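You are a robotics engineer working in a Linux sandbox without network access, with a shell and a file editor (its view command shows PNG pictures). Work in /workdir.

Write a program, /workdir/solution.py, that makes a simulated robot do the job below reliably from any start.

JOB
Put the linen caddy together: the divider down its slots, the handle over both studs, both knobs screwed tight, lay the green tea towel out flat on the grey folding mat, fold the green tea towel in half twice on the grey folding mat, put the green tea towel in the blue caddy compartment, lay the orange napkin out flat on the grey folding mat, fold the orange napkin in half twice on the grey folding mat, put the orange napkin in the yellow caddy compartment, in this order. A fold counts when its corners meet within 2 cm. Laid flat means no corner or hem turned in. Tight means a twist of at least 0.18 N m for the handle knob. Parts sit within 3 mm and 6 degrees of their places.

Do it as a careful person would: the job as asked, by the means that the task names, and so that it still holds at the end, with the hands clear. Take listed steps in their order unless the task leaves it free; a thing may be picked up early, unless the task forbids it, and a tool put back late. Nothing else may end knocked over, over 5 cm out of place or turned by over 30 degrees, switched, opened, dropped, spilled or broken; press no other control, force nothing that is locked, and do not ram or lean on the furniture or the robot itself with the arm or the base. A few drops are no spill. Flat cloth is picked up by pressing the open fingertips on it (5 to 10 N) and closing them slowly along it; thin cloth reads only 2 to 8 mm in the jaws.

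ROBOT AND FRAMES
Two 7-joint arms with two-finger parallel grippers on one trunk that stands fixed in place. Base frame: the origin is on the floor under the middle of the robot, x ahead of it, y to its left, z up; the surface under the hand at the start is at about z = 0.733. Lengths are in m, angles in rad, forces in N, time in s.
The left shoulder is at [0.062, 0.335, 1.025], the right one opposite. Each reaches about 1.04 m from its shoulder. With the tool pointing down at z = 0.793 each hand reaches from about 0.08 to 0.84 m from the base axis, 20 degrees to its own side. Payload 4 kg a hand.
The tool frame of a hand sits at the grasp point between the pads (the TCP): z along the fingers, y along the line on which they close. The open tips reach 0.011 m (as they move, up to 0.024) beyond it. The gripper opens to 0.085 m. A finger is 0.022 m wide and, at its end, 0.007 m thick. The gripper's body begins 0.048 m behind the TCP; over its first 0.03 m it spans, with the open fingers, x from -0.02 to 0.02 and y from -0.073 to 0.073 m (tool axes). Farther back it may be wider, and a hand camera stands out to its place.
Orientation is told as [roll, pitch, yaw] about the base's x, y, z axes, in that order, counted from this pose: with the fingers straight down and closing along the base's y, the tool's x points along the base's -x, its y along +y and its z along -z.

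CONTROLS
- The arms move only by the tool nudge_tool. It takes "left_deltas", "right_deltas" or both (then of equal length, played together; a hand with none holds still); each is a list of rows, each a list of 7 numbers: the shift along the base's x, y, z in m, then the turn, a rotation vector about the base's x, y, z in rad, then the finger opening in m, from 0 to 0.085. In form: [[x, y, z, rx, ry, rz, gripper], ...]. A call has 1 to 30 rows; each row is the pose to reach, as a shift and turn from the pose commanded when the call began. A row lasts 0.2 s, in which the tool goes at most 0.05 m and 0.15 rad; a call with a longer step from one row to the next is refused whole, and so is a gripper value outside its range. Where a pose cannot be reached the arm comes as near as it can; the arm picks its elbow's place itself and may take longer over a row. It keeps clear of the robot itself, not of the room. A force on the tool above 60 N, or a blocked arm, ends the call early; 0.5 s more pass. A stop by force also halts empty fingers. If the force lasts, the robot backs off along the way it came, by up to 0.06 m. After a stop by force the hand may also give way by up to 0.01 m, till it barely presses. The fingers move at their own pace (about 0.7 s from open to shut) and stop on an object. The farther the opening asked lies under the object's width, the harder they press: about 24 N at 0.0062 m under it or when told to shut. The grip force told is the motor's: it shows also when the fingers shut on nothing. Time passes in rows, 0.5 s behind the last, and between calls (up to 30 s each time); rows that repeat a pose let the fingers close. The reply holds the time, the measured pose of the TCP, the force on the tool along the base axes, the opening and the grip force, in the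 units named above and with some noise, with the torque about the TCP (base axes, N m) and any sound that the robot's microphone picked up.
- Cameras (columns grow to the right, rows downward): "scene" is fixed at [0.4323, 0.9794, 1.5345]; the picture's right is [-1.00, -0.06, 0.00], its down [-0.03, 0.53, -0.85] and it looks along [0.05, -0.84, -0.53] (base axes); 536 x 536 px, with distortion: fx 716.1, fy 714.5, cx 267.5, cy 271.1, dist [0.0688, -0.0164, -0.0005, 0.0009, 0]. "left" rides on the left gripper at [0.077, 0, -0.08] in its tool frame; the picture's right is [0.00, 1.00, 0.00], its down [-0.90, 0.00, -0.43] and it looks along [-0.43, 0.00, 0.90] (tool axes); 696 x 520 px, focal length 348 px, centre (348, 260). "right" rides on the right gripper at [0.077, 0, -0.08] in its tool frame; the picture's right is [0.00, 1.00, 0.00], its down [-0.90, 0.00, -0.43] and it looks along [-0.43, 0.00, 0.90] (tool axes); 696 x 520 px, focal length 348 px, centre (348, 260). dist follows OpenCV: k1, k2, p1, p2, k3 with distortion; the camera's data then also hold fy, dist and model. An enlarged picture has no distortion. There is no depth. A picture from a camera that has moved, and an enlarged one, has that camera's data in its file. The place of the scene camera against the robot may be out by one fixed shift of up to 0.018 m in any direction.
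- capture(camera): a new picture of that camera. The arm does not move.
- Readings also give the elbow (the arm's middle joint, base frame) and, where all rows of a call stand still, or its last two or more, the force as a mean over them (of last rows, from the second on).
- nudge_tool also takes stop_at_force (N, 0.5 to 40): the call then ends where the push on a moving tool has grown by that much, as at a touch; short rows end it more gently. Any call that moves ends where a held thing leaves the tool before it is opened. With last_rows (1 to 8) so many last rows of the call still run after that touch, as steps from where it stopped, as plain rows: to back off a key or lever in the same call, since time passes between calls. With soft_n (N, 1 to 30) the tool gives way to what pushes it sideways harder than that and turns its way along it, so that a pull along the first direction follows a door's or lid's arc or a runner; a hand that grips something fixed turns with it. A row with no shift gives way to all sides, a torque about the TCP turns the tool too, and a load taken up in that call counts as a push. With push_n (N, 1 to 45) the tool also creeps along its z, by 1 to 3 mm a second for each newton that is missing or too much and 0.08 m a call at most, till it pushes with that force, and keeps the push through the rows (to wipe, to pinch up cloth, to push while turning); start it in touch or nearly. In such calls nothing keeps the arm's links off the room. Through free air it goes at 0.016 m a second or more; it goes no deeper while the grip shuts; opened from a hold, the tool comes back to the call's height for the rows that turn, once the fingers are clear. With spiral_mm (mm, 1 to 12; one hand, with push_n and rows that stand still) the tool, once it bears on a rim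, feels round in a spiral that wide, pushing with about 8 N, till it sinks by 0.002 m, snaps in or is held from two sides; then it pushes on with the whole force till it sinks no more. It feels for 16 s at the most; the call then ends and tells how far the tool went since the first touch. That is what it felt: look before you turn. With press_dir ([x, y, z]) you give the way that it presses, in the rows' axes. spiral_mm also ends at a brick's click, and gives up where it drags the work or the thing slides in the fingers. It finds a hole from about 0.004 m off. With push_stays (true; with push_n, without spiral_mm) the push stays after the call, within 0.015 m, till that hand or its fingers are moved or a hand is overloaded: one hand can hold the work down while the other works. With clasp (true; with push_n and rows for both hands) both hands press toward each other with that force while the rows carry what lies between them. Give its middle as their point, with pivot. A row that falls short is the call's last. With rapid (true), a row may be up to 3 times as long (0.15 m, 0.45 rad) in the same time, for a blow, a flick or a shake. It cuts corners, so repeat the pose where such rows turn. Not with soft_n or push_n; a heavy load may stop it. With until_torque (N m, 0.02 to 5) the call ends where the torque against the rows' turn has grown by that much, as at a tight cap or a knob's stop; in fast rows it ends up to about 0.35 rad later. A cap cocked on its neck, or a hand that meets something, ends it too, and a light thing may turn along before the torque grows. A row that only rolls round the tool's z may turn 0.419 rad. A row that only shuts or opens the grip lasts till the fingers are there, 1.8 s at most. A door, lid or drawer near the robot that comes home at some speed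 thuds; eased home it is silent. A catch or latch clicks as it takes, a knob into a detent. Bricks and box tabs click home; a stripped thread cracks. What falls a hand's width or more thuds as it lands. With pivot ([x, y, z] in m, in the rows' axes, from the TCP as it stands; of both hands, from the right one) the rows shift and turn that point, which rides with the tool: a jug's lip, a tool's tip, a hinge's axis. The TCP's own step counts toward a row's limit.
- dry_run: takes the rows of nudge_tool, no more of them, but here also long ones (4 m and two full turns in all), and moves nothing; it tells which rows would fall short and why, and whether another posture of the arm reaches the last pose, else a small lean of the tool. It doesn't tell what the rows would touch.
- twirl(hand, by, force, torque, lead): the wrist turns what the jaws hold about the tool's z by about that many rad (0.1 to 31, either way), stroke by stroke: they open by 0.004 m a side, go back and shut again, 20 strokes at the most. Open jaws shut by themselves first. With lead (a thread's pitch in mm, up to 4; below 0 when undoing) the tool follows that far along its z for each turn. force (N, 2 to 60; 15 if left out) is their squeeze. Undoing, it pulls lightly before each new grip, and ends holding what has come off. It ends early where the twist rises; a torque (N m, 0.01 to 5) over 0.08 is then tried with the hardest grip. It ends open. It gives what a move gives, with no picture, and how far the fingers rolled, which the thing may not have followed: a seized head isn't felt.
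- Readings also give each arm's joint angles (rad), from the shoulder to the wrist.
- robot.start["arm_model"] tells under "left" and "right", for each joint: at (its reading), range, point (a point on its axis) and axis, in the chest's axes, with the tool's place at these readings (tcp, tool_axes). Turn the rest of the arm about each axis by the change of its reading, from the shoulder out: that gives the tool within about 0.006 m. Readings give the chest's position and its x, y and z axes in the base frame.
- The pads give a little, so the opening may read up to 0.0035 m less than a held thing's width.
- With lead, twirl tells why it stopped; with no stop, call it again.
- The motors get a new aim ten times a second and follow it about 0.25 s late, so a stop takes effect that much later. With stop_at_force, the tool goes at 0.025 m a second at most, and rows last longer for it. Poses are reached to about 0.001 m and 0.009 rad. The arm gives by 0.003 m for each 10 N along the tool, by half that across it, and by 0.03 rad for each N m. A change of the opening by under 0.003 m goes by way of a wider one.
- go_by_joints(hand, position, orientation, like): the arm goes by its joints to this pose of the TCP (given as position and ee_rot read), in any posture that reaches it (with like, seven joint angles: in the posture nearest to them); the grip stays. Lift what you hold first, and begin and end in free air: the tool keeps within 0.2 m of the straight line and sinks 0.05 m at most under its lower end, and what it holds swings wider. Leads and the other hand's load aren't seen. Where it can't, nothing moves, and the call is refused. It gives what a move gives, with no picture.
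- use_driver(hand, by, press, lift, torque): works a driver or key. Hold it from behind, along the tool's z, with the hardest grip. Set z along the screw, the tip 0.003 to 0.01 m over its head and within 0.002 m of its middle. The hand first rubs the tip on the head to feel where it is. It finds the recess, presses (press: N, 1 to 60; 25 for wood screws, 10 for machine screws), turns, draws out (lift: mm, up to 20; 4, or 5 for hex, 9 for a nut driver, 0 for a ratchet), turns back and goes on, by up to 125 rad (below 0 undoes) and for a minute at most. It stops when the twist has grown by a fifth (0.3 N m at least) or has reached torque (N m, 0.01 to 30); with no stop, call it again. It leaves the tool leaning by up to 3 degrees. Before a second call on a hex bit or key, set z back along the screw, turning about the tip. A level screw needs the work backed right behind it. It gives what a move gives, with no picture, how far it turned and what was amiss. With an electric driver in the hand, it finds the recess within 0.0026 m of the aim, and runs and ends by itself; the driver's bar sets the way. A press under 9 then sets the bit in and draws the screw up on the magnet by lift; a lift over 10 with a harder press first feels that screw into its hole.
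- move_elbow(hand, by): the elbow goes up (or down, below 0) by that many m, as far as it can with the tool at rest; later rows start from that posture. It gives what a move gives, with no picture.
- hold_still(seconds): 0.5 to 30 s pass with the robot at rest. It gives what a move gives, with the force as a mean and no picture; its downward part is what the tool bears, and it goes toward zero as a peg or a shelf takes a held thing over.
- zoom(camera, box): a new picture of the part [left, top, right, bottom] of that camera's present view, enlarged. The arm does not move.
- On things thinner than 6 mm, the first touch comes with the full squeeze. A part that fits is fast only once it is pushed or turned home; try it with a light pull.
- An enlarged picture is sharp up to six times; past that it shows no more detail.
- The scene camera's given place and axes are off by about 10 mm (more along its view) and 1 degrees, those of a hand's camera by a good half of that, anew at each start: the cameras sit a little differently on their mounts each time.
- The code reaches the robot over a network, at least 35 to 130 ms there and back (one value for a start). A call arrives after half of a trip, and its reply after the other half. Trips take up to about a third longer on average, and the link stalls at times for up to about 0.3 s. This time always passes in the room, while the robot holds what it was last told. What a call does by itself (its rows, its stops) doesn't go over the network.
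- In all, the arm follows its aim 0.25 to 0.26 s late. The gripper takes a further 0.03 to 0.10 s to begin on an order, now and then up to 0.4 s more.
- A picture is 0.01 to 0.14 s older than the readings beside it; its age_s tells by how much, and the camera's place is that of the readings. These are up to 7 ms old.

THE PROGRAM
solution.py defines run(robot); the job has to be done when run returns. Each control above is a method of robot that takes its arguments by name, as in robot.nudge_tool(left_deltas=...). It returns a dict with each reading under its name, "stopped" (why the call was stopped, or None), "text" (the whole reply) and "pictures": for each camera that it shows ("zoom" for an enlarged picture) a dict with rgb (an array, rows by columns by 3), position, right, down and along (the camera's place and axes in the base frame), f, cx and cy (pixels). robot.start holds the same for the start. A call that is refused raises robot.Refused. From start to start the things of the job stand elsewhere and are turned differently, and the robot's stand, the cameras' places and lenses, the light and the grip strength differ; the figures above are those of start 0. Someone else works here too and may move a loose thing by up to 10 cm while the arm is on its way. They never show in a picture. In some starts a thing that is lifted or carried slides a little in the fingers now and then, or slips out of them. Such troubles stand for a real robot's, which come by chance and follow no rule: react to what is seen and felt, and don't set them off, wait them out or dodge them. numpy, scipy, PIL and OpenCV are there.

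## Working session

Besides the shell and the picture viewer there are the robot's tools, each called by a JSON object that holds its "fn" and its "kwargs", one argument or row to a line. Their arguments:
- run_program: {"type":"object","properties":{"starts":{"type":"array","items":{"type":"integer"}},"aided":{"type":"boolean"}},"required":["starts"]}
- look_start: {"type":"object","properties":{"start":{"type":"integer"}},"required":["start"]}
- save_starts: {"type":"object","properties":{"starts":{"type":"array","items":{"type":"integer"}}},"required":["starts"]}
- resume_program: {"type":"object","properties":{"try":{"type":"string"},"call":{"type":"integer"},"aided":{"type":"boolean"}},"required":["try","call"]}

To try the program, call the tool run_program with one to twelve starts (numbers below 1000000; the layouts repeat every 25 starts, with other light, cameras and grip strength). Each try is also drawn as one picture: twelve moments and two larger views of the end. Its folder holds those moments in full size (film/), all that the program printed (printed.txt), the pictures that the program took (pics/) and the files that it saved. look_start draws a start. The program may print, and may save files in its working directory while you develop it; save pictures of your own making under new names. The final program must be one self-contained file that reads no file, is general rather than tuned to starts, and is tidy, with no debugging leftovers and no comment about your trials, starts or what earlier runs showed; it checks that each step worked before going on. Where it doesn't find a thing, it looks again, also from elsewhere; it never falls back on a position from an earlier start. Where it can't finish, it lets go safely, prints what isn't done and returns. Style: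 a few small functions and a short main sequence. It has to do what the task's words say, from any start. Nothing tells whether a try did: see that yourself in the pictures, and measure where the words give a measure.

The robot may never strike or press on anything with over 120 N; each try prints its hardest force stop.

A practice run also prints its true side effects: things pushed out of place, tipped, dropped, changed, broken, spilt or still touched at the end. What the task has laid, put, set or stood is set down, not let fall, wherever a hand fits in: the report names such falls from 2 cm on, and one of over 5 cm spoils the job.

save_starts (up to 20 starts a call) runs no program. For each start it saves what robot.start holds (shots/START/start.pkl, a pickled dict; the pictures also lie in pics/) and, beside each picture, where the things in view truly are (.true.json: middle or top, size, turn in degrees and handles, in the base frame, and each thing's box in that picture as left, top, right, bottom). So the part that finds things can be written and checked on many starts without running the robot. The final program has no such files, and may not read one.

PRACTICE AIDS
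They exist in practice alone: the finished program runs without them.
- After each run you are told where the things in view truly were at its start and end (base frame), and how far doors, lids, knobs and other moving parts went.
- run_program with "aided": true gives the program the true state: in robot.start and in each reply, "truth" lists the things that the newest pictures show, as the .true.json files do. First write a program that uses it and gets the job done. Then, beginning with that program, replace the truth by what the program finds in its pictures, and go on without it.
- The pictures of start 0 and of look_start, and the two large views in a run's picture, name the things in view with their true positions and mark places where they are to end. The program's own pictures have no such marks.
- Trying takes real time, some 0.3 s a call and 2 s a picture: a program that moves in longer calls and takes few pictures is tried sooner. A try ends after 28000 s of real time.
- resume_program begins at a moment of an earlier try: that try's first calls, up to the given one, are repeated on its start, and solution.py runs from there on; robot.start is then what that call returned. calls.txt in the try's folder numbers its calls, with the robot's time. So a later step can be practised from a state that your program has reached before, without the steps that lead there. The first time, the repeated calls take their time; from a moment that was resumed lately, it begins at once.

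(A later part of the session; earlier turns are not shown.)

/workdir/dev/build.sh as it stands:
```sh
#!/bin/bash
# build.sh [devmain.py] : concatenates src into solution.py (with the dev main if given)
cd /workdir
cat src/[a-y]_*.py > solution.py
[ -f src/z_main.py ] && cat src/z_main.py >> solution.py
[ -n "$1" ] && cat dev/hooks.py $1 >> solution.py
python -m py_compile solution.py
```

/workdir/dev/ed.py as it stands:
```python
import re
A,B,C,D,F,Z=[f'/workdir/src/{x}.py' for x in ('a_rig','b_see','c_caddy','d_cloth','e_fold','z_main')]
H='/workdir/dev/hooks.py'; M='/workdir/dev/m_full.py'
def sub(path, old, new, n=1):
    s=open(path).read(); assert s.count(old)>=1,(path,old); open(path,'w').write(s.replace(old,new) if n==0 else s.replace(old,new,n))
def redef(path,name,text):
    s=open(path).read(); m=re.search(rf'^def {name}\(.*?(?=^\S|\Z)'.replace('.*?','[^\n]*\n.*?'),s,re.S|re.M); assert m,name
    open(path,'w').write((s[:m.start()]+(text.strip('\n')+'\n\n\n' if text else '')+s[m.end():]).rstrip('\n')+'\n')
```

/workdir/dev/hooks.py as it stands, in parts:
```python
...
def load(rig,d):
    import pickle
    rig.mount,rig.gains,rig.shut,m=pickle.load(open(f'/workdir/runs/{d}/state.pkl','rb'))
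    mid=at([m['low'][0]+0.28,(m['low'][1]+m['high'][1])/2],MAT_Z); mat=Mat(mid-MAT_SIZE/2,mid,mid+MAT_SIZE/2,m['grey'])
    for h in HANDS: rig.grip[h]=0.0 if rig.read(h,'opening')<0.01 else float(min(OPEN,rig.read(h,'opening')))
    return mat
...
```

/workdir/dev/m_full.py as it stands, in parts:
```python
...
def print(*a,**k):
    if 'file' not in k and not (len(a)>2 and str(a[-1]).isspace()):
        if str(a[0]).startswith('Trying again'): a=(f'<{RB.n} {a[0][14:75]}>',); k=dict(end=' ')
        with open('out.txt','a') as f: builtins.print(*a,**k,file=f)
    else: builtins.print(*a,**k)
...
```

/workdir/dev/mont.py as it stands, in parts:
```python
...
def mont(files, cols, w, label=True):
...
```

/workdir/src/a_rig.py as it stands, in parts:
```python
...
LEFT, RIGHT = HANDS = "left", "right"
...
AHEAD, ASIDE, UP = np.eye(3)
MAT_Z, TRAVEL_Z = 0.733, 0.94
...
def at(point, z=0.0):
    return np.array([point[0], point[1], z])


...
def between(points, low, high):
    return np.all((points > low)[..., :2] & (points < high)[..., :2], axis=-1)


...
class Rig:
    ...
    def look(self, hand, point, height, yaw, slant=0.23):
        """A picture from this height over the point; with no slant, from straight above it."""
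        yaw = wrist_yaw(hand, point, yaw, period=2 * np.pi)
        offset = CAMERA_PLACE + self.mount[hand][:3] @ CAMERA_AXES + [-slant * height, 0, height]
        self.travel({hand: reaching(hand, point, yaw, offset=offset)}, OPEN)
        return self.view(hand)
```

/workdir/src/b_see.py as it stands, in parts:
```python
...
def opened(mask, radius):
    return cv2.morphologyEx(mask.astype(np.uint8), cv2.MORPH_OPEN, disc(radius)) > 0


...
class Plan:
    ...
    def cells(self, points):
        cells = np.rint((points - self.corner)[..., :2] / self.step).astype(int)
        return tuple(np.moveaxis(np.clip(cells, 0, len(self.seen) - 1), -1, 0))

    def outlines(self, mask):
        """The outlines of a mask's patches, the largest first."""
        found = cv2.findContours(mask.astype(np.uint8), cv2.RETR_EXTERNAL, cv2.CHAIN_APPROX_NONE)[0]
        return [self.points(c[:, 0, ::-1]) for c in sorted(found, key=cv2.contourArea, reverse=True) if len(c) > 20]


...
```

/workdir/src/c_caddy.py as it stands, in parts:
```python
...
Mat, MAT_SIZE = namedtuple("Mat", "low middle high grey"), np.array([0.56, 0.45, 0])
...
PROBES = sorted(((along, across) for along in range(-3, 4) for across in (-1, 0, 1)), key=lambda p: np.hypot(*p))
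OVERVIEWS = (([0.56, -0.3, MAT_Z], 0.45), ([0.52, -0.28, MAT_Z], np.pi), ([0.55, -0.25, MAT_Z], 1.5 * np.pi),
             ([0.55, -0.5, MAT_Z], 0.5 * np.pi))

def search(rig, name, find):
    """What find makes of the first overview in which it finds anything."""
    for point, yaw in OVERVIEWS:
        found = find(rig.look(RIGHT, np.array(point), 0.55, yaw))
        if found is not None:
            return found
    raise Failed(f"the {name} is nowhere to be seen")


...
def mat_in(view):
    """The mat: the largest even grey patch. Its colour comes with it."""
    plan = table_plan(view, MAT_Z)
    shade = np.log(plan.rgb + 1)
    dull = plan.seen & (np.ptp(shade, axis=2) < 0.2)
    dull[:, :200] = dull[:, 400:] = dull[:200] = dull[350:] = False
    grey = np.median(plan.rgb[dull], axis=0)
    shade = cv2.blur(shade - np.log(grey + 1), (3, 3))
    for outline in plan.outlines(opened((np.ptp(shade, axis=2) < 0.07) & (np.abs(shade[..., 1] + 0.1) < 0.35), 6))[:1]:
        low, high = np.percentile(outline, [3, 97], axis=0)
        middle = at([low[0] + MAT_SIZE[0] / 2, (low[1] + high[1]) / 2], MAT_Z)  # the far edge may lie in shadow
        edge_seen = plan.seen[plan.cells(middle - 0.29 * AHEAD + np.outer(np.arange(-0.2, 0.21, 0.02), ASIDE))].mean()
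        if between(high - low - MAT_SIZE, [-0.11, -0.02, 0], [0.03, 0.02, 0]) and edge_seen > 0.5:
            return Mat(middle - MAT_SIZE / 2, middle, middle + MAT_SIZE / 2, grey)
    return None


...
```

```bash
cd /workdir; cat /tmp/t.py; cat dev/util.py; ls runs | tail -20; ls runs/117_start107/pics | head -30; du -sh runs; df -h /workdir | tail -1
```

```text
import sys,glob,json; sys.path.insert(0,'/workdir')
from solution import *
for d in sorted(glob.glob('/workdir/runs/11[27]_*')):
    o=[]
    for f in sorted(glob.glob(d+'/pics/*right.png'))[1:4]:
        j=json.load(open(f[:-3]+'json')); j={k:np.array(v) for k,v in j.items()}; j['rgb']=cv2.imread(f)[...,::-1]
        m=mat_in(View(j,np.zeros(6),np.ones(3))); o.append(m and np.rint(m.middle[:2]*1000).astype(int).tolist())
    print(d[-3:],*o,end=' | ')
import time, numpy as np
np.set_printoptions(precision=4, suppress=True, linewidth=200)
class Log:
    """wraps robot; logs each call compactly"""
    def __init__(self, robot, level=1):
        self._r=robot; self.start=robot.start; self.Refused=robot.Refused; self.n=0; self.level=level
        self.truth={}; self._upd(robot.start); self.f=open('log.txt','w'); self.t0=time.time(); self.t=0
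    def _upd(self,r):
        k=0
        for t in r.get('truth') or []:
            n=t['name']
            if n=='handle knob': n+=str(k); k+=1
            self.truth[n]=t
    def __getattr__(self,name):
        fn=getattr(self._r,name)
        def f(**a):
            t=time.time()
            try: r=fn(**a)
            except self.Refused as e:
                self.n+=1; print(self.n,name,'REFUSED',e,file=self.f,flush=True); raise
            self.n+=1; self._upd(r); self.t=r.get('t',self.t)
            hs=[h for h in('left','right') if h+'_deltas' in a or a.get('hand')==h]
            o={k:(len(v) if 'deltas' in k else (np.round(v,3).tolist() if not isinstance(v,(str,bool)) else v)) for k,v in a.items()}
            s=f"{self.n} t={self.t} ({time.time()-t:.1f}s) {name} {o}"
            for h in hs:
                if h+'_position' in r: s+=f" | {h[0].upper()} p{r[h+'_position']} r{r[h+'_ee_rot']} F{r[h+'_contact_force']} M{r[h+'_moment']} o{r[h+'_opening']} g{r[h+'_grasp_force']} q7={r[h+'_joint angles'][6]}"
            std=('stopped','text','t','truth','pictures','taken','chest position','chest axes')
            ex={k:v for k,v in r.items() if k not in std and not any(k==h+'_'+w for h in('left','right') for w in('position','ee_rot','contact_force','moment','opening','grasp_force','joint angles','elbow')) and 'joints allow' not in k}
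            if r['stopped']: s+=f" STOP:{r['stopped']}"
            if ex and name!='zoom': s+=f" {ex}"
            print(s.replace(', ',','),file=self.f,flush=True)
            return r
        return f
    def note(self,*a):
        print(f'[{self.n} t={self.t}]',*a); print('#',*a,file=self.f,flush=True)
112_start122
113_start109
114_start109
115_start109
116_start109
117_start100
117_start101
117_start102
117_start106
117_start107
117_start110
117_start111
117_start113
117_start114
117_start115
117_start118
117_start122
118_start109
119_start109
120_start109
000_left.json
000_left.png
000_right.json
000_right.png
000_scene.json
000_scene.png
005_right.json
005_right.png
007_right.json
007_right.png
010_right.json
010_right.png
013_right.json
013_right.png
6.1G	runs
/dev/vda        252G  7.7G   74G  10% /
```

```bash
cd /workdir; cat dev/mont.py; python dev/mont.py view/a.png 3 1500 runs/117_start107/pics/005_right.png runs/117_start110/pics/005_right.png runs/112_start111/pics/005_right.png runs/117_start118/pics/007_right.png runs/117_start101/pics/005_right.png runs/117_start115/pics/005_right.png
```

```text
#!/usr/bin/env python3
"""mont.py out cols width files..."""
import sys, cv2, numpy as np, os
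def mont(files, cols, w, label=True):
    ims=[]
    for f in files:
        im=cv2.imread(f) if isinstance(f,str) else f
        h=int(round(im.shape[0]*w/im.shape[1]))
        im=cv2.resize(im,(w,h),interpolation=cv2.INTER_AREA if w<im.shape[1] else cv2.INTER_CUBIC)
        if label and isinstance(f,str):
            t='/'.join(p for p in f.split('/')[-3:] if p not in('pics','runs'))[:-4].replace('_start','s').replace('__','_').replace('0.','.')
            cv2.putText(im,t,(3,13),0,0.42,(0,0,0),3); cv2.putText(im,t,(3,13),0,0.42,(0,255,255),1)
        ims.append(im)
    H=max(i.shape[0] for i in ims)
    ims=[np.pad(i,((0,H-i.shape[0]),(0,0),(0,0))) for i in ims]
    while len(ims)%cols: ims.append(np.zeros_like(ims[0]))
    return np.vstack([np.hstack(ims[r:r+cols]) for r in range(0,len(ims),cols)])
if __name__=='__main__':
    cv2.imwrite(sys.argv[1],mont(sys.argv[4:],int(sys.argv[2]),int(sys.argv[3])))[ WARN:0@0.051] global loadsave.cpp:275 findDecoder imread_('runs/117_start118/pics/007_right.png'): can't open/read file: check file path/integrity
Traceback (most recent call last):
  File "/workdir/dev/mont.py", line 19, in <module>
    cv2.imwrite(sys.argv[1],mont(sys.argv[4:],int(sys.argv[2]),int(sys.argv[3])))
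                            ~~~~^^^^^^^^^^^^^^^^^^^^^^^^^^^^^^^^^^^^^^^^^^^^^^^^
  File "/workdir/dev/mont.py", line 8, in mont
    h=int(round(im.shape[0]*w/im.shape[1]))
                ^^^^^^^^
AttributeError: 'NoneType' object has no attribute 'shape'
```

View /workdir/view/a.png

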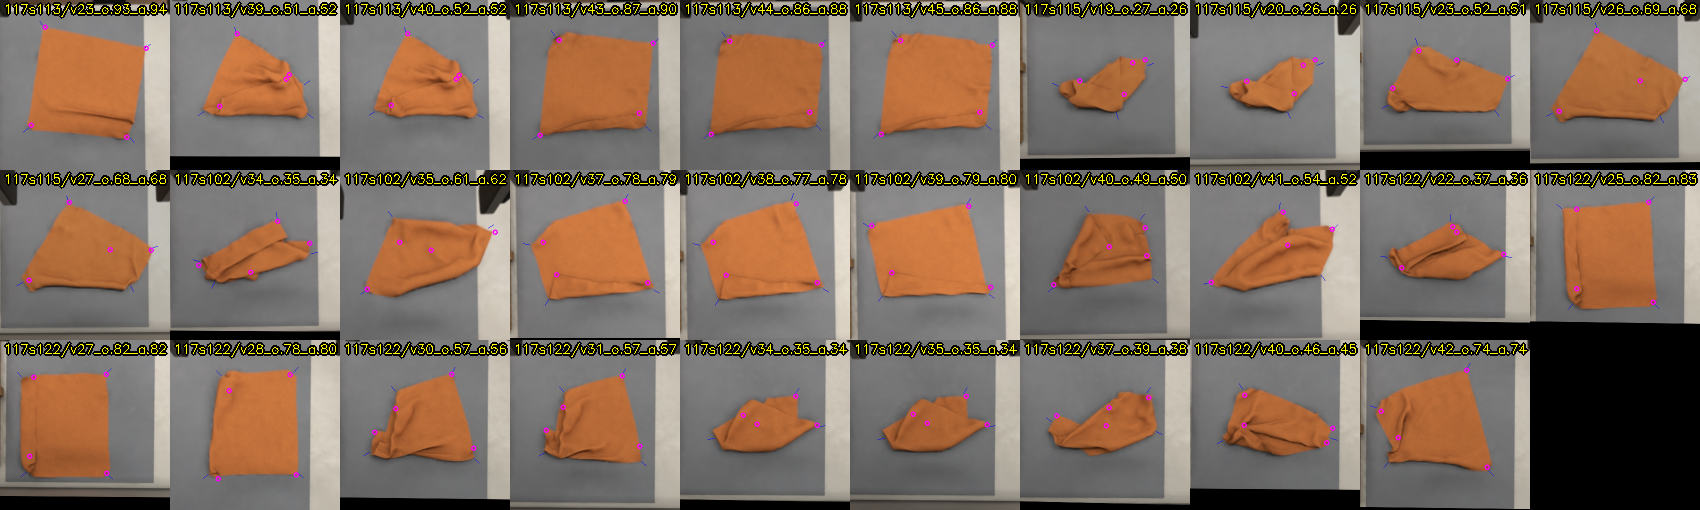

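```bash
cd /workdir; f(){ ls runs/$1/pics/*right.png | sed -n "$2p"; }; python dev/mont.py view/a.png 3 500 $(f 117_start107 2) $(f 117_start110 2) $(f 112_start111 2) $(f 117_start118 2) $(f 117_start101 2) $(f 117_start115 2)
```

```text
(no output)
```

View /workdir/view/a.png

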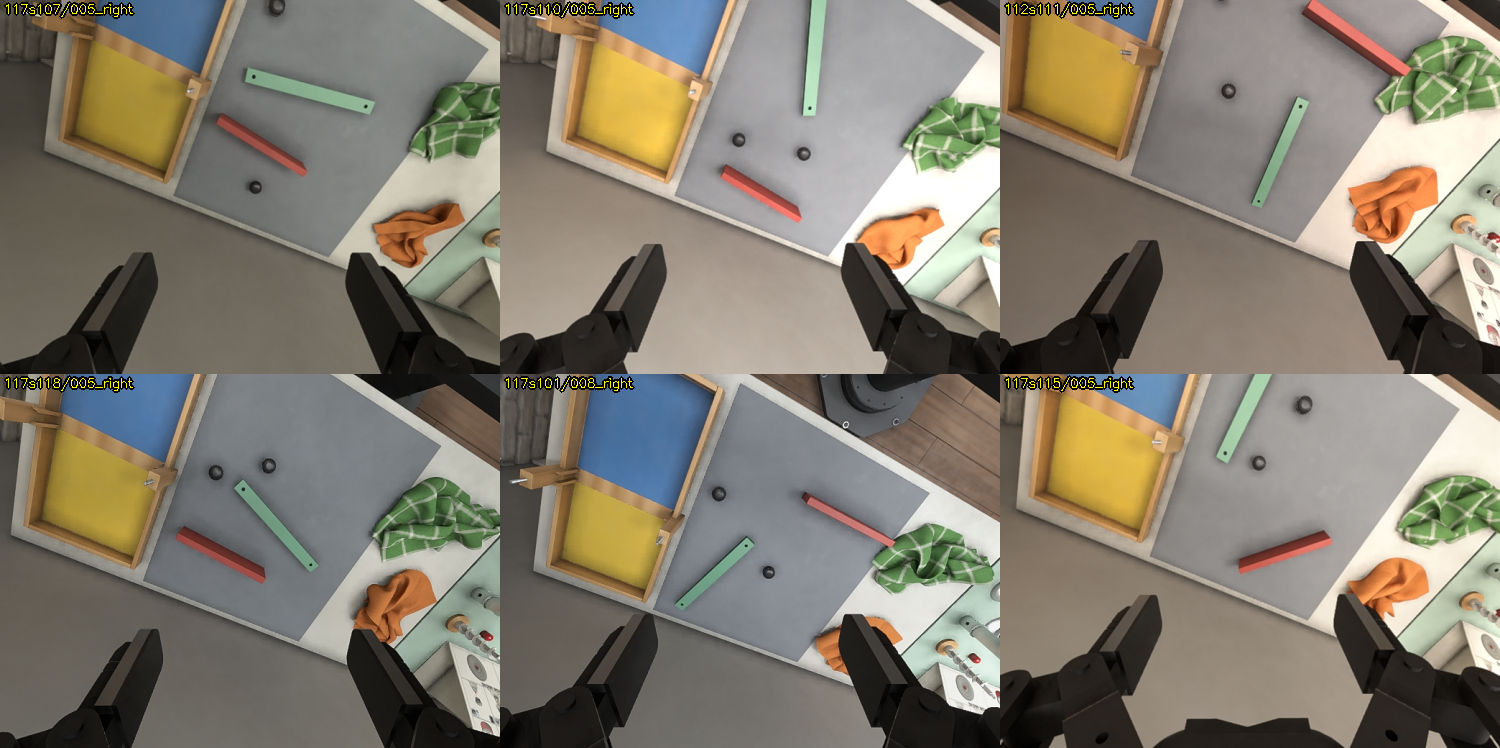

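```bash
cd /workdir; cat > /tmp/e.py <<'EOF'
import sys; sys.path.insert(0,'/workdir/dev')
from ed import *
sub(C,'''OVERVIEWS = (([0.56, -0.3, MAT_Z], 0.45), ([0.52, -0.28, MAT_Z], np.pi), ([0.55, -0.25, MAT_Z], 1.5 * np.pi),
             ([0.55, -0.5, MAT_Z], 0.5 * np.pi))''','''OVERVIEWS = ((0.44, -0.3, 0.45), (0.6, -0.3, 0.45), (0.55, -0.5, 1.57), (0.52, -0.28, 3.14), (0.55, -0.25, 4.71))  # x, y, yaw''')
sub(C,'''    for point, yaw in OVERVIEWS:
        found = find(rig.look(RIGHT, np.array(point), 0.55, yaw))''','''    for *point, yaw in OVERVIEWS:
        found = find(rig.look(RIGHT, at(point, MAT_Z), 0.55, yaw))''')
sub(C,'''    for outline in plan.outlines(opened((np.ptp(shade, axis=2) < 0.07) & (np.abs(shade[..., 1] + 0.1) < 0.35), 6))[:1]:''','''    even = opened((np.ptp(shade, axis=2) < 0.07) & (np.abs(shade[..., 1] + 0.1) < 0.35), 6)
    for outline in plan.outlines(even)[:1]:''')
sub(C,'''        edge_seen = plan.seen[plan.cells(middle - 0.29 * AHEAD + np.outer(np.arange(-0.2, 0.21, 0.02), ASIDE))].mean()
        if between(high - low - MAT_SIZE, [-0.11, -0.02, 0], [0.03, 0.02, 0]) and edge_seen > 0.5:''','''        border = (plan.seen & ~even)[plan.cells(middle - 0.29 * AHEAD + np.outer(np.linspace(-0.2, 0.2), ASIDE))]
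        if between(high - low - MAT_SIZE, [-0.11, -0.02, 0], [0.03, 0.02, 0]) and border.mean() > 0.5:''')
EOF
python /tmp/e.py; dev/build.sh; python /tmp/t.py; echo; grep -l "held thing left" runs/*/log.txt | head -50
```

```text
100 [552, -181] [554, -181] None | 101 [648, -187] [648, -187] None | 102 [558, -184] [558, -184] [554, -179] | 107 None None [498, -179] | 109 None None None | 110 None None None | 111 [606, -280] None None | 113 [600, -192] [602, -192] None | 115 None None None | 116 [540, -183] [540, -184] None | 118 [564, -228] [564, -229] None | 122 [550, -176] [550, -176] [550, -178] | 100 [554, -181] [552, -181] None | 101 [648, -187] [648, -187] None | 102 [558, -184] [558, -184] [554, -179] | 106 [652, -192] [652, -192] None | 107 None None None | 110 None None None | 111 None None [506, -279] | 113 [602, -192] [602, -192] None | 114 [592, -176] [592, -177] None | 115 None None [502, -234] | 118 [564, -229] [532, -229] [564, -229] | 122 [550, -176] [550, -176] [550, -178] | 
runs/005_start3/log.txt
runs/010_start0/log.txt
runs/013_start0/log.txt
runs/016_start5/log.txt
runs/031_start1/log.txt
runs/036_start20/log.txt
runs/036_start3/log.txt
runs/037_start20/log.txt
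runs/040_start1/log.txt
runs/040_start13/log.txt
runs/040_start3/log.txt
runs/049_start11/log.txt
runs/051_start11/log.txt
runs/062_start11/log.txt
runs/065_start11/log.txt
runs/071_start11/log.txt
runs/079_start0/log.txt
runs/079_start1/log.txt
runs/079_start13/log.txt
runs/079_start18/log.txt
runs/079_start2/log.txt
runs/079_start20/log.txt
runs/079_start3/log.txt
runs/079_start4/log.txt
runs/079_start5/log.txt
runs/079_start6/log.txt
runs/079_start7/log.txt
runs/079_start9/log.txt
runs/080_start11/log.txt
runs/081_start11/log.txt
runs/084_start11/log.txt
runs/098_start101/log.txt
runs/098_start106/log.txt
runs/098_start107/log.txt
runs/098_start109/log.txt
runs/098_start111/log.txt
runs/098_start113/log.txt
runs/098_start115/log.txt
runs/098_start118/log.txt
runs/098_start120/log.txt
runs/098_start124/log.txt
runs/102_start111/log.txt
runs/108_start11/log.txt
runs/112_start100/log.txt
runs/112_start101/log.txt
runs/112_start102/log.txt
runs/112_start107/log.txt
runs/112_start109/log.txt
runs/112_start110/log.txt
runs/112_start111/log.txt
```

```bash
cd /workdir; grep -H "held thing left" runs/*/log.txt | sed -E 's/ F\[.*o([0-9.]+) g/ o\1 g/; s/runs\///; s/\/log.txt//' | cut -c1-230 | awk '!s[substr($0,5,40)]++' | tail -30
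```

```text
098_start124:825 t=2267.7 (9.4s) nudge_tool {'left_deltas': 19,'right_deltas': 19} | L p[0.6565,-0.0573,0.7624] r[0.002,-0.005,2.358] o0.0 g18.7 q7=-1.829 STOP:stopped in row 19 (right hand): the held thing left the tool; the comm
102_start111:23 t=875.8 (2.1s) nudge_tool {'left_deltas': 3,'right_deltas': 3} | L p[0.4413,-0.1354,0.7893] r[0.0,-0.007,-1.433] o0.0 g16.3 q7=0.754 STOP:stopped in row 3 (right hand): the held thing left the tool; the commanded p
108_start11:12 t=765.6 (2.4s) nudge_tool {'left_deltas': 3,'right_deltas': 3} | L p[0.5299,-0.0958,0.81] r[-0.001,0.004,-1.574] o0.0018 g28.7 q7=-0.958 STOP:stopped in row 3 (left hand): the held thing left the tool; the commanded
112_start100:40 t=67.8 (1.2s) nudge_tool {'right_deltas': 11} | R p[0.6114,-0.3325,0.9589] r[0.002,-0.014,-1.688] o0.0 g35.2 q7=1.299 STOP:stopped in row 7 (right hand): the held thing left the tool; the commanded pose is now the 
112_start101:491 t=1134.5 (7.5s) nudge_tool {'left_deltas': 18,'right_deltas': 18} | L p[0.5298,-0.0079,0.8601] r[0.012,0.436,2.074] o0.0 g17.0 q7=-0.88 STOP:stopped in row 14 (right hand): the held thing left the tool; the comman
112_start102:129 t=285.8 (4.4s) nudge_tool {'left_deltas': 17,'right_deltas': 17} | L p[0.4171,0.0682,0.8835] r[0.004,0.527,1.833] o0.0001 g14.9 q7=-1.328 STOP:stopped in row 10 (right hand): the held thing left the tool; the comm
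112_start107:161 t=318.2 (7.0s) nudge_tool {'left_deltas': 18,'right_deltas': 18} | L p[0.4181,0.0531,0.8988] r[0.016,0.564,1.911] o0.0 g14.1 q7=-0.6 STOP:stopped in row 11 (right hand): the held thing left the tool; the commanded
112_start109:300 t=682.4 (3.7s) nudge_tool {'left_deltas': 18,'right_deltas': 18} | L p[0.4607,-0.1033,0.9437] r[0.023,0.731,1.738] o0.0014 g33.0 q7=2.33 STOP:stopped in row 9 (left hand): the held thing left the tool; the command
112_start110:283 t=659.2 (3.8s) nudge_tool {'left_deltas': 5,'right_deltas': 5} | L p[0.599,-0.0786,0.8388] r[0.058,0.008,3.073] o0.0015 g28.7 q7=-1.988 STOP:stopped in row 4 (left hand): the held thing left the tool; the commande
112_start111:545 t=1243.8 (7.4s) nudge_tool {'left_deltas': 30,'right_deltas': 30,'stop_at_force': 1.2} | L p[0.3893,-0.0594,1.2] r[0.0,0.782,1.574] o0.0 g16.1 q7=-0.99 STOP:stopped in row 13 (right hand): the held thing left the 
112_start111:557 t=1272.2 (3.2s) nudge_tool {'right_deltas': 15} | R p[0.405,-0.1225,0.8467] r[-0.005,0.011,-2.653] o0.0 g18.9 q7=0.087 STOP:stopped in row 4 (right hand): the held thing left the tool; the commanded pose is now th
112_start113:164 t=326.0 (10.9s) nudge_tool {'left_deltas': 22,'right_deltas': 22} | L p[0.4451,0.0043,1.1444] r[0.337,-0.534,-2.197] o0.0 g15.5 q7=1.634 STOP:stopped in row 19 (right hand): the held thing left the tool; the comma
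112_start113:344 t=759.6 (2.8s) nudge_tool {'right_deltas': 14} | R p[0.6735,0.112,0.7986] r[-0.003,0.173,-2.548] o0.0001 g16.4 q7=-0.016 STOP:stopped in row 4 (right hand): the held thing left the tool; the commanded pose is now 
112_start115:447 t=991.9 (2.5s) nudge_tool {'right_deltas': 13} | R p[0.4051,-0.1072,0.8366] r[-0.002,0.012,-2.62] o0.0 g24.2 q7=-0.19 STOP:stopped in row 4 (right hand): the held thing left the tool; the commanded pose is now the
112_start116:43 t=69.5 (1.0s) nudge_tool {'right_deltas': 1} | R p[0.5614,-0.5456,0.9264] r[-0.003,0.006,-1.574] o0.0 g18.0 q7=1.831 STOP:stopped in row 1 (right hand): the held thing left the tool; the commanded pose is now the m
112_start116:294 t=642.0 (2.3s) nudge_tool {'right_deltas': 18} | R p[0.5015,-0.133,0.8167] r[0.004,0.012,-2.766] o0.0 g14.0 q7=-0.133 STOP:stopped in row 3 (right hand): the held thing left the tool; the commanded pose is now the
112_start118:352 t=764.9 (5.3s) nudge_tool {'left_deltas': 18,'right_deltas': 18} | L p[0.4699,-0.0357,0.9041] r[0.03,0.612,1.86] o0.002 g22.1 q7=-0.562 STOP:stopped in row 10 (left hand): the held thing left the tool; the command
112_start122:299 t=688.1 (6.2s) nudge_tool {'left_deltas': 17,'right_deltas': 17} | L p[0.408,0.0742,0.8833] r[0.007,0.515,1.95] o0.0 g24.5 q7=-1.262 STOP:stopped in row 11 (right hand): the held thing left the tool; the commanded
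117_start100:76 t=140.9 (3.0s) nudge_tool {'right_deltas': 16} | R p[0.566,-0.6498,0.957] r[0.0,0.002,-1.576] o0.0002 g35.6 q7=1.972 STOP:stopped in row 16 (right hand): the held thing left the tool; the commanded pose is now the 
117_start100:131 t=256.6 (8.5s) nudge_tool {'left_deltas': 19,'right_deltas': 19} | L p[0.4169,0.0062,1.1038] r[-0.189,0.459,1.175] o0.0 g29.2 q7=-0.457 STOP:stopped in row 13 (right hand): the held thing left the tool; the comman
117_start102:562 t=1267.2 (2.5s) nudge_tool {'left_deltas': 5,'right_deltas': 5} | L p[0.5321,-0.0953,0.8366] r[-0.077,0.005,1.234] o0.0001 g11.9 q7=-0.108 STOP:stopped in row 4 (right hand): the held thing left the tool; the comm
117_start102:652 t=1484.1 (2.7s) nudge_tool {'left_deltas': 5,'right_deltas': 5} | L p[0.6443,-0.0277,0.8118] r[0.048,0.023,2.492] o0.0018 g16.4 q7=-2.267 STOP:stopped in row 3 (left hand): the held thing left the tool; the comman
117_start106:328 t=725.0 (5.6s) nudge_tool {'left_deltas': 18,'right_deltas': 18} | L p[0.4821,-0.0018,0.9175] r[0.023,0.642,1.829] o0.0012 g34.2 q7=-0.663 STOP:stopped in row 10 (left hand): the held thing left the tool; the comm
117_start111:382 t=837.2 (1.7s) nudge_tool {'right_deltas': 13} | R p[0.5752,0.0331,0.8361] r[-0.002,0.017,-2.562] o0.0001 g20.1 q7=0.099 STOP:stopped in row 4 (right hand): the held thing left the tool; the commanded pose is now 
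117_start115:57 t=112.6 (1.3s) nudge_tool {'right_deltas': 15} | R p[0.5841,-0.3134,0.958] r[0.002,-0.003,-1.026] o0.0 g32.5 q7=1.936 STOP:stopped in row 9 (right hand): the held thing left the tool; the commanded pose is now the 
117_start115:162 t=304.3 (1.8s) nudge_tool {'right_deltas': 13} | R p[0.412,0.0695,0.8014] r[0.0,-0.004,-2.325] o0.0002 g35.3 q7=0.0 STOP:stopped in row 3 (right hand): the held thing left the tool; the commanded pose is now the m
117_start118:134 t=250.1 (4.5s) nudge_tool {'left_deltas': 5,'right_deltas': 5} | L p[0.5412,-0.0375,0.8557] r[-0.071,-0.002,0.742] o0.0 g16.5 q7=0.044 STOP:stopped in row 4 (right hand): the held thing left the tool; the commande
117_start118:247 t=533.1 (5.7s) nudge_tool {'left_deltas': 19,'right_deltas': 19} | L p[0.4819,0.0137,0.8503] r[0.023,0.38,2.145] o0.0001 g10.3 q7=-1.449 STOP:stopped in row 15 (right hand): the held thing left the tool; the comma
117_start118:595 t=1367.7 (8.0s) nudge_tool {'left_deltas': 23,'right_deltas': 23} | L p[0.3835,-0.0499,1.1357] r[0.36,0.468,2.286] o0.0015 g21.6 q7=-1.312 STOP:stopped in row 19 (left hand): the held thing left the tool; the comm
117_start122:637 t=1364.8 (7.0s) nudge_tool {'left_deltas': 15,'right_deltas': 15} | L p[0.3943,-0.045,1.0405] r[-0.127,0.464,1.334] o0.002 g34.7 q7=-0.471 STOP:stopped in row 11 (left hand): the held thing left the tool; the comm
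```

```bash
cd /workdir; grep -H "held thing left" runs/*/log.txt | grep -v left_deltas | sed -E 's/ F\[.*o([0-9.]+) g/ o\1 g/; s/runs\///; s/\/log.txt//; s/nudge_tool//; s/STOP.*in row/row/; s/\(right hand.*//' | awk '{split($2,a,"="); if (a[2]<700) print}' | grep -E ",0\.9[0-9]*\] r" | cut -c1-170; ls runs/117_start100 | head -80 | tr '\n' ' '; ls runs/098_start120| grep -v -E "^[svc][0-9]"
```

```text
036_start20:39 t=73.0 (0.6s)  {'right_deltas': 1} | R p[0.5066,-0.5973,0.9255] r[0.0,0.002,-1.561] o0.0 g29.9 q7=2.224 row 1 
036_start3:40 t=73.3 (0.9s)  {'right_deltas': 13} | R p[0.6085,-0.2541,0.9618] r[0.0,0.0,-1.543] o0.0001 g34.5 q7=0.853 row 7 
037_start20:41 t=76.4 (2.3s)  {'right_deltas': 14} | R p[0.5087,-0.5937,0.9265] r[-0.007,0.004,-1.574] o0.0 g30.7 q7=2.049 row 14 
040_start3:43 t=82.9 (0.6s)  {'right_deltas': 1} | R p[0.5602,-0.5442,0.9271] r[0.005,0.003,-1.571] o0.0 g35.1 q7=1.573 row 1 
079_start1:57 t=116.8 (1.3s)  {'right_deltas': 15} | R p[0.7375,-0.3594,0.9618] r[0.028,-0.039,-0.611] o0.0 g34.6 q7=2.449 row 9 
079_start20:78 t=145.8 (3.4s)  {'right_deltas': 18} | R p[0.4973,-0.6289,0.961] r[-0.003,-0.005,-1.578] o0.0 g28.3 q7=1.997 row 17 
098_start120:199 t=312.0 (1.2s)  {'right_deltas': 16} | R p[0.3436,-0.2208,0.9608] r[0.005,0.005,-1.733] o0.0 g33.4 q7=1.108 row 7 
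112_start100:40 t=67.8 (1.2s)  {'right_deltas': 11} | R p[0.6114,-0.3325,0.9589] r[0.002,-0.014,-1.688] o0.0 g35.2 q7=1.299 row 7 
112_start116:43 t=69.5 (1.0s)  {'right_deltas': 1} | R p[0.5614,-0.5456,0.9264] r[-0.003,0.006,-1.574] o0.0 g18.0 q7=1.831 row 1 
117_start100:76 t=140.9 (3.0s)  {'right_deltas': 16} | R p[0.566,-0.6498,0.957] r[0.0,0.002,-1.576] o0.0002 g35.6 q7=1.972 row 16 
117_start115:57 t=112.6 (1.3s)  {'right_deltas': 15} | R p[0.5841,-0.3134,0.958] r[0.002,-0.003,-1.026] o0.0 g32.5 q7=1.936 row 9 
c016t.pkl c017t.pkl c018t.pkl c019t.pkl c028t.pkl c029t.pkl c030t.pkl c031t.pkl calls.txt film film.png log.txt out.txt pics printed.txt rec.jsonl s00.pkl s01.pkl s02.pkl s03.pkl s04.pkl s05.pkl s06.pkl s07.pkl s08.pkl s09.pkl s10.pkl s11.pkl s12.pkl s13.pkl s14.pkl s15.pkl s20.pkl s21.pkl s22.pkl s23.pkl s24.pkl s25.pkl s26.pkl s27.pkl s32.pkl s33.pkl s34.pkl s35.pkl s36.pkl s37.pkl s38.pkl s39.pkl solution.py state.pkl v00__o0.29_a0.25.png v01__o0.34_a0.32.png v02__o0.34_a0.32.png v03__o0.39_a0.36.png v04__o0.38_a0.35.png v05__o0.73_a0.72.png v06__o0.74_a0.73.png v07__o0.96_a0.93.png v08__o0.97_a0.94.png v09__o1.00_a0.82.png v10__o0.97_a0.82.png v11__o1.00_a0.82.png v12__o0.97_a0.98.png v13__o0.96_a0.97.png v14__o0.96_a0.96.png v15__o0.97_a0.97.png v16_t.png v17_t.png v18_t.png v19_t.png v20_turn_o0.45_a0.48.png v21__m9,3_o0.46_a0.47.png v22__m18,21_o0.49_a0.49.png v23__m28,41_o0.49_a0.50.png v24__o0.50_a0.50.png v25__o0.76_a0.78.png v26__o0.96_a0.97.png v27__o0.96_a0.98.png v28_t.png v29_t.png calls.txt
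film
film.png
log.txt
out.txt
pics
printed.txt
rec.jsonl
solution.py
state.pkl
```

```bash
cd /workdir; cat > /tmp/t2.py <<'EOF'
import glob,os,sys
sys.path.insert(0,'/workdir/dev')
from mont import *
L="036_start20:39 036_start3:40 037_start20:41 040_start3:43 079_start1:57 079_start20:78 098_start120:199 112_start100:40 112_start116:43 117_start100:76 117_start115:57".split()
fs=[]
for l in L:
    d,n=l.split(':'); p=[f for f in sorted(glob.glob(f'runs/{d}/pics/*right.png')) if int(os.path.basename(f)[:3])>=int(n)]
    fs.append(p[0])
cv2.imwrite('view/a.png',mont(fs,4,440))
EOF
python /tmp/t2.py; tail -c 1500 runs/098_start120/printed.txt | tr -s ' '
```

```text
 Traceback (most recent call last):
  File "/tmp/t2.py", line 8, in <module>
    fs.append(p[0])
              ~^^^
IndexError: list index out of range
```

View /workdir/view/a.png

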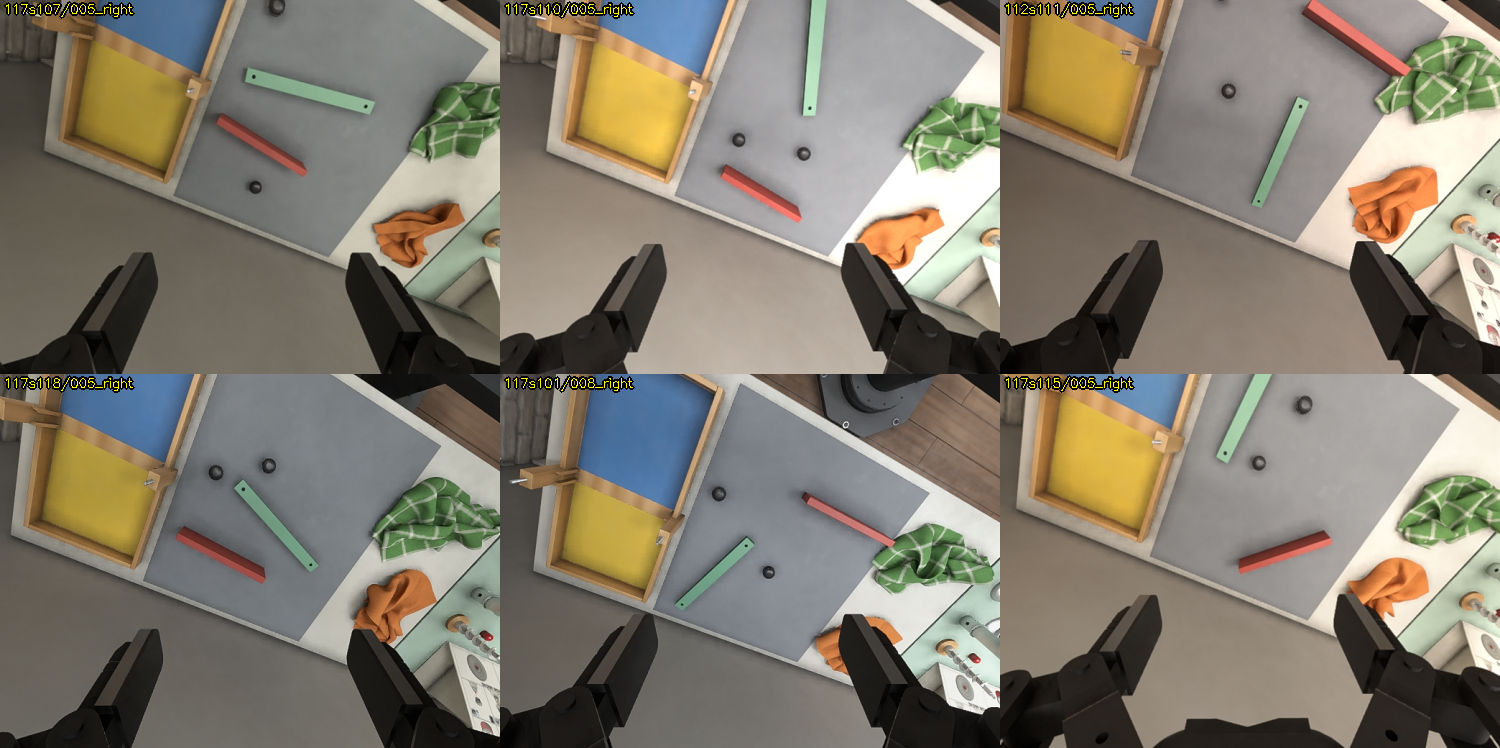

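```bash
cd /workdir; sed -i 's/fs.append(p\[0\])/fs+=p[:1]/' /tmp/t2.py; python /tmp/t2.py && echo ok
```

```text
ok
```

View /workdir/view/a.png

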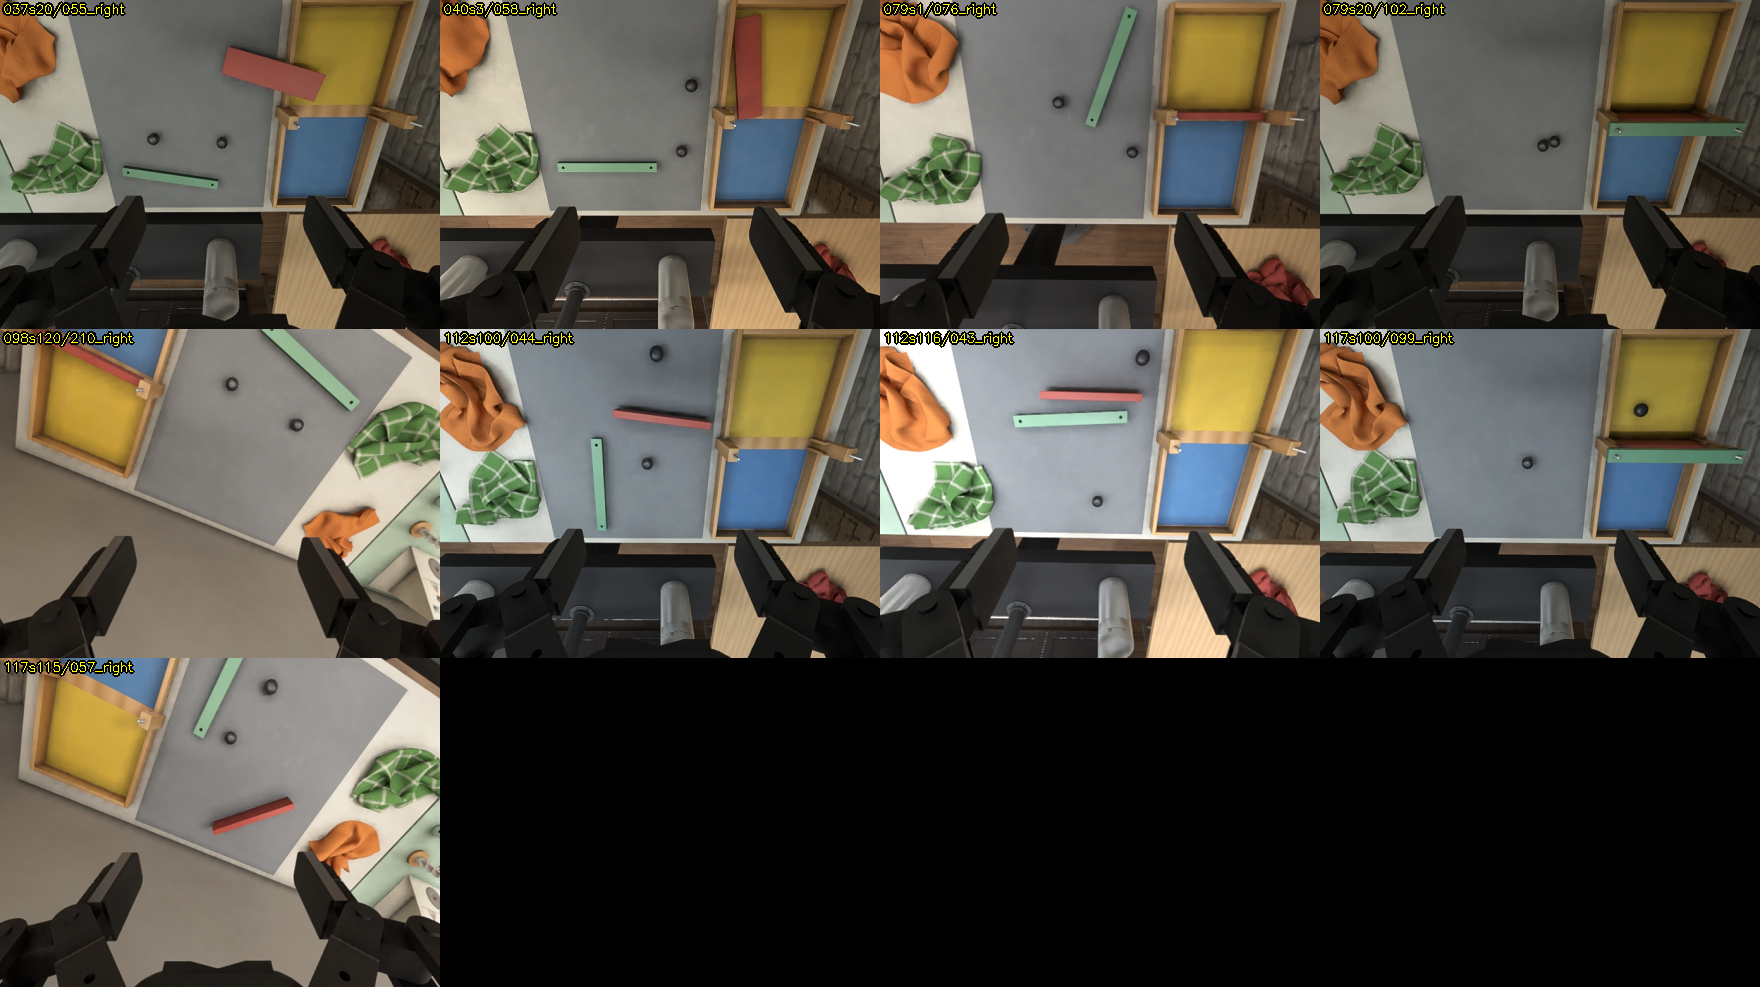

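```bash
cd /workdir; python - <<'EOF'
import json,glob,cv2,numpy as np
f=sorted(glob.glob('shots/0/pics/*.true.json'))+sorted(glob.glob('shots/0/*.true.json'))
j=json.load(open([x for x in f if 'right' in x][0]))
for t in (j if isinstance(j,list) else j.get('things',j)):
    if 'knob' in t['name'] or 'caddy' in t['name']: print(t)
EOF
ls runs/098_start120/pics/*right.png | sed -n '20,48p' | xargs python dev/mont.py view/a.png 8 220
```

```text
{'name': 'caddy divider', 'centre': [0.62, -0.285, 0.761], 'size': [0.212, 0.015, 0.056], 'yaw': -97.0, 'tilt': 0, 'foot_top_z': [0.733, 0.789], 'box': [311, 287, 497, 340]}
{'name': 'caddy handle', 'centre': [0.44, -0.12, 0.741], 'size': [0.264, 0.026, 0.016], 'yaw': 177.0, 'tilt': 0, 'foot_top_z': [0.733, 0.749], 'box': [520, 0, 638, 273]}
{'name': 'handle knob', 'centre': [0.746, -0.272, 0.744], 'size': [0.03, 0.03, 0.023], 'yaw': -176.0, 'tilt': 0, 'foot_top_z': [0.733, 0.756], 'box': [392, 370, 414, 393]}
{'name': 'handle knob', 'centre': [0.509, -0.248, 0.744], 'size': [0.03, 0.03, 0.023], 'yaw': 71.0, 'tilt': 0, 'foot_top_z': [0.733, 0.756], 'box': [424, 207, 454, 235]}
{'name': 'blue caddy compartment', 'top': [0.429, -0.545, 0.736], 'size': [0.212, 0.247], 'yaw': -90.0}
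{'name': 'yellow caddy compartment', 'top': [0.672, -0.545, 0.736], 'size': [0.212, 0.207], 'yaw': -90.0}
{'name': 'linen caddy', 'centre': [0.54, -0.545, 0.805], 'size': [0.254, 0.49, 0.15], 'yaw': -90.0, 'tilt': 0, 'foot_top_z': [0.73, 0.88], 'box': [0, 0, 295, 417]}
```

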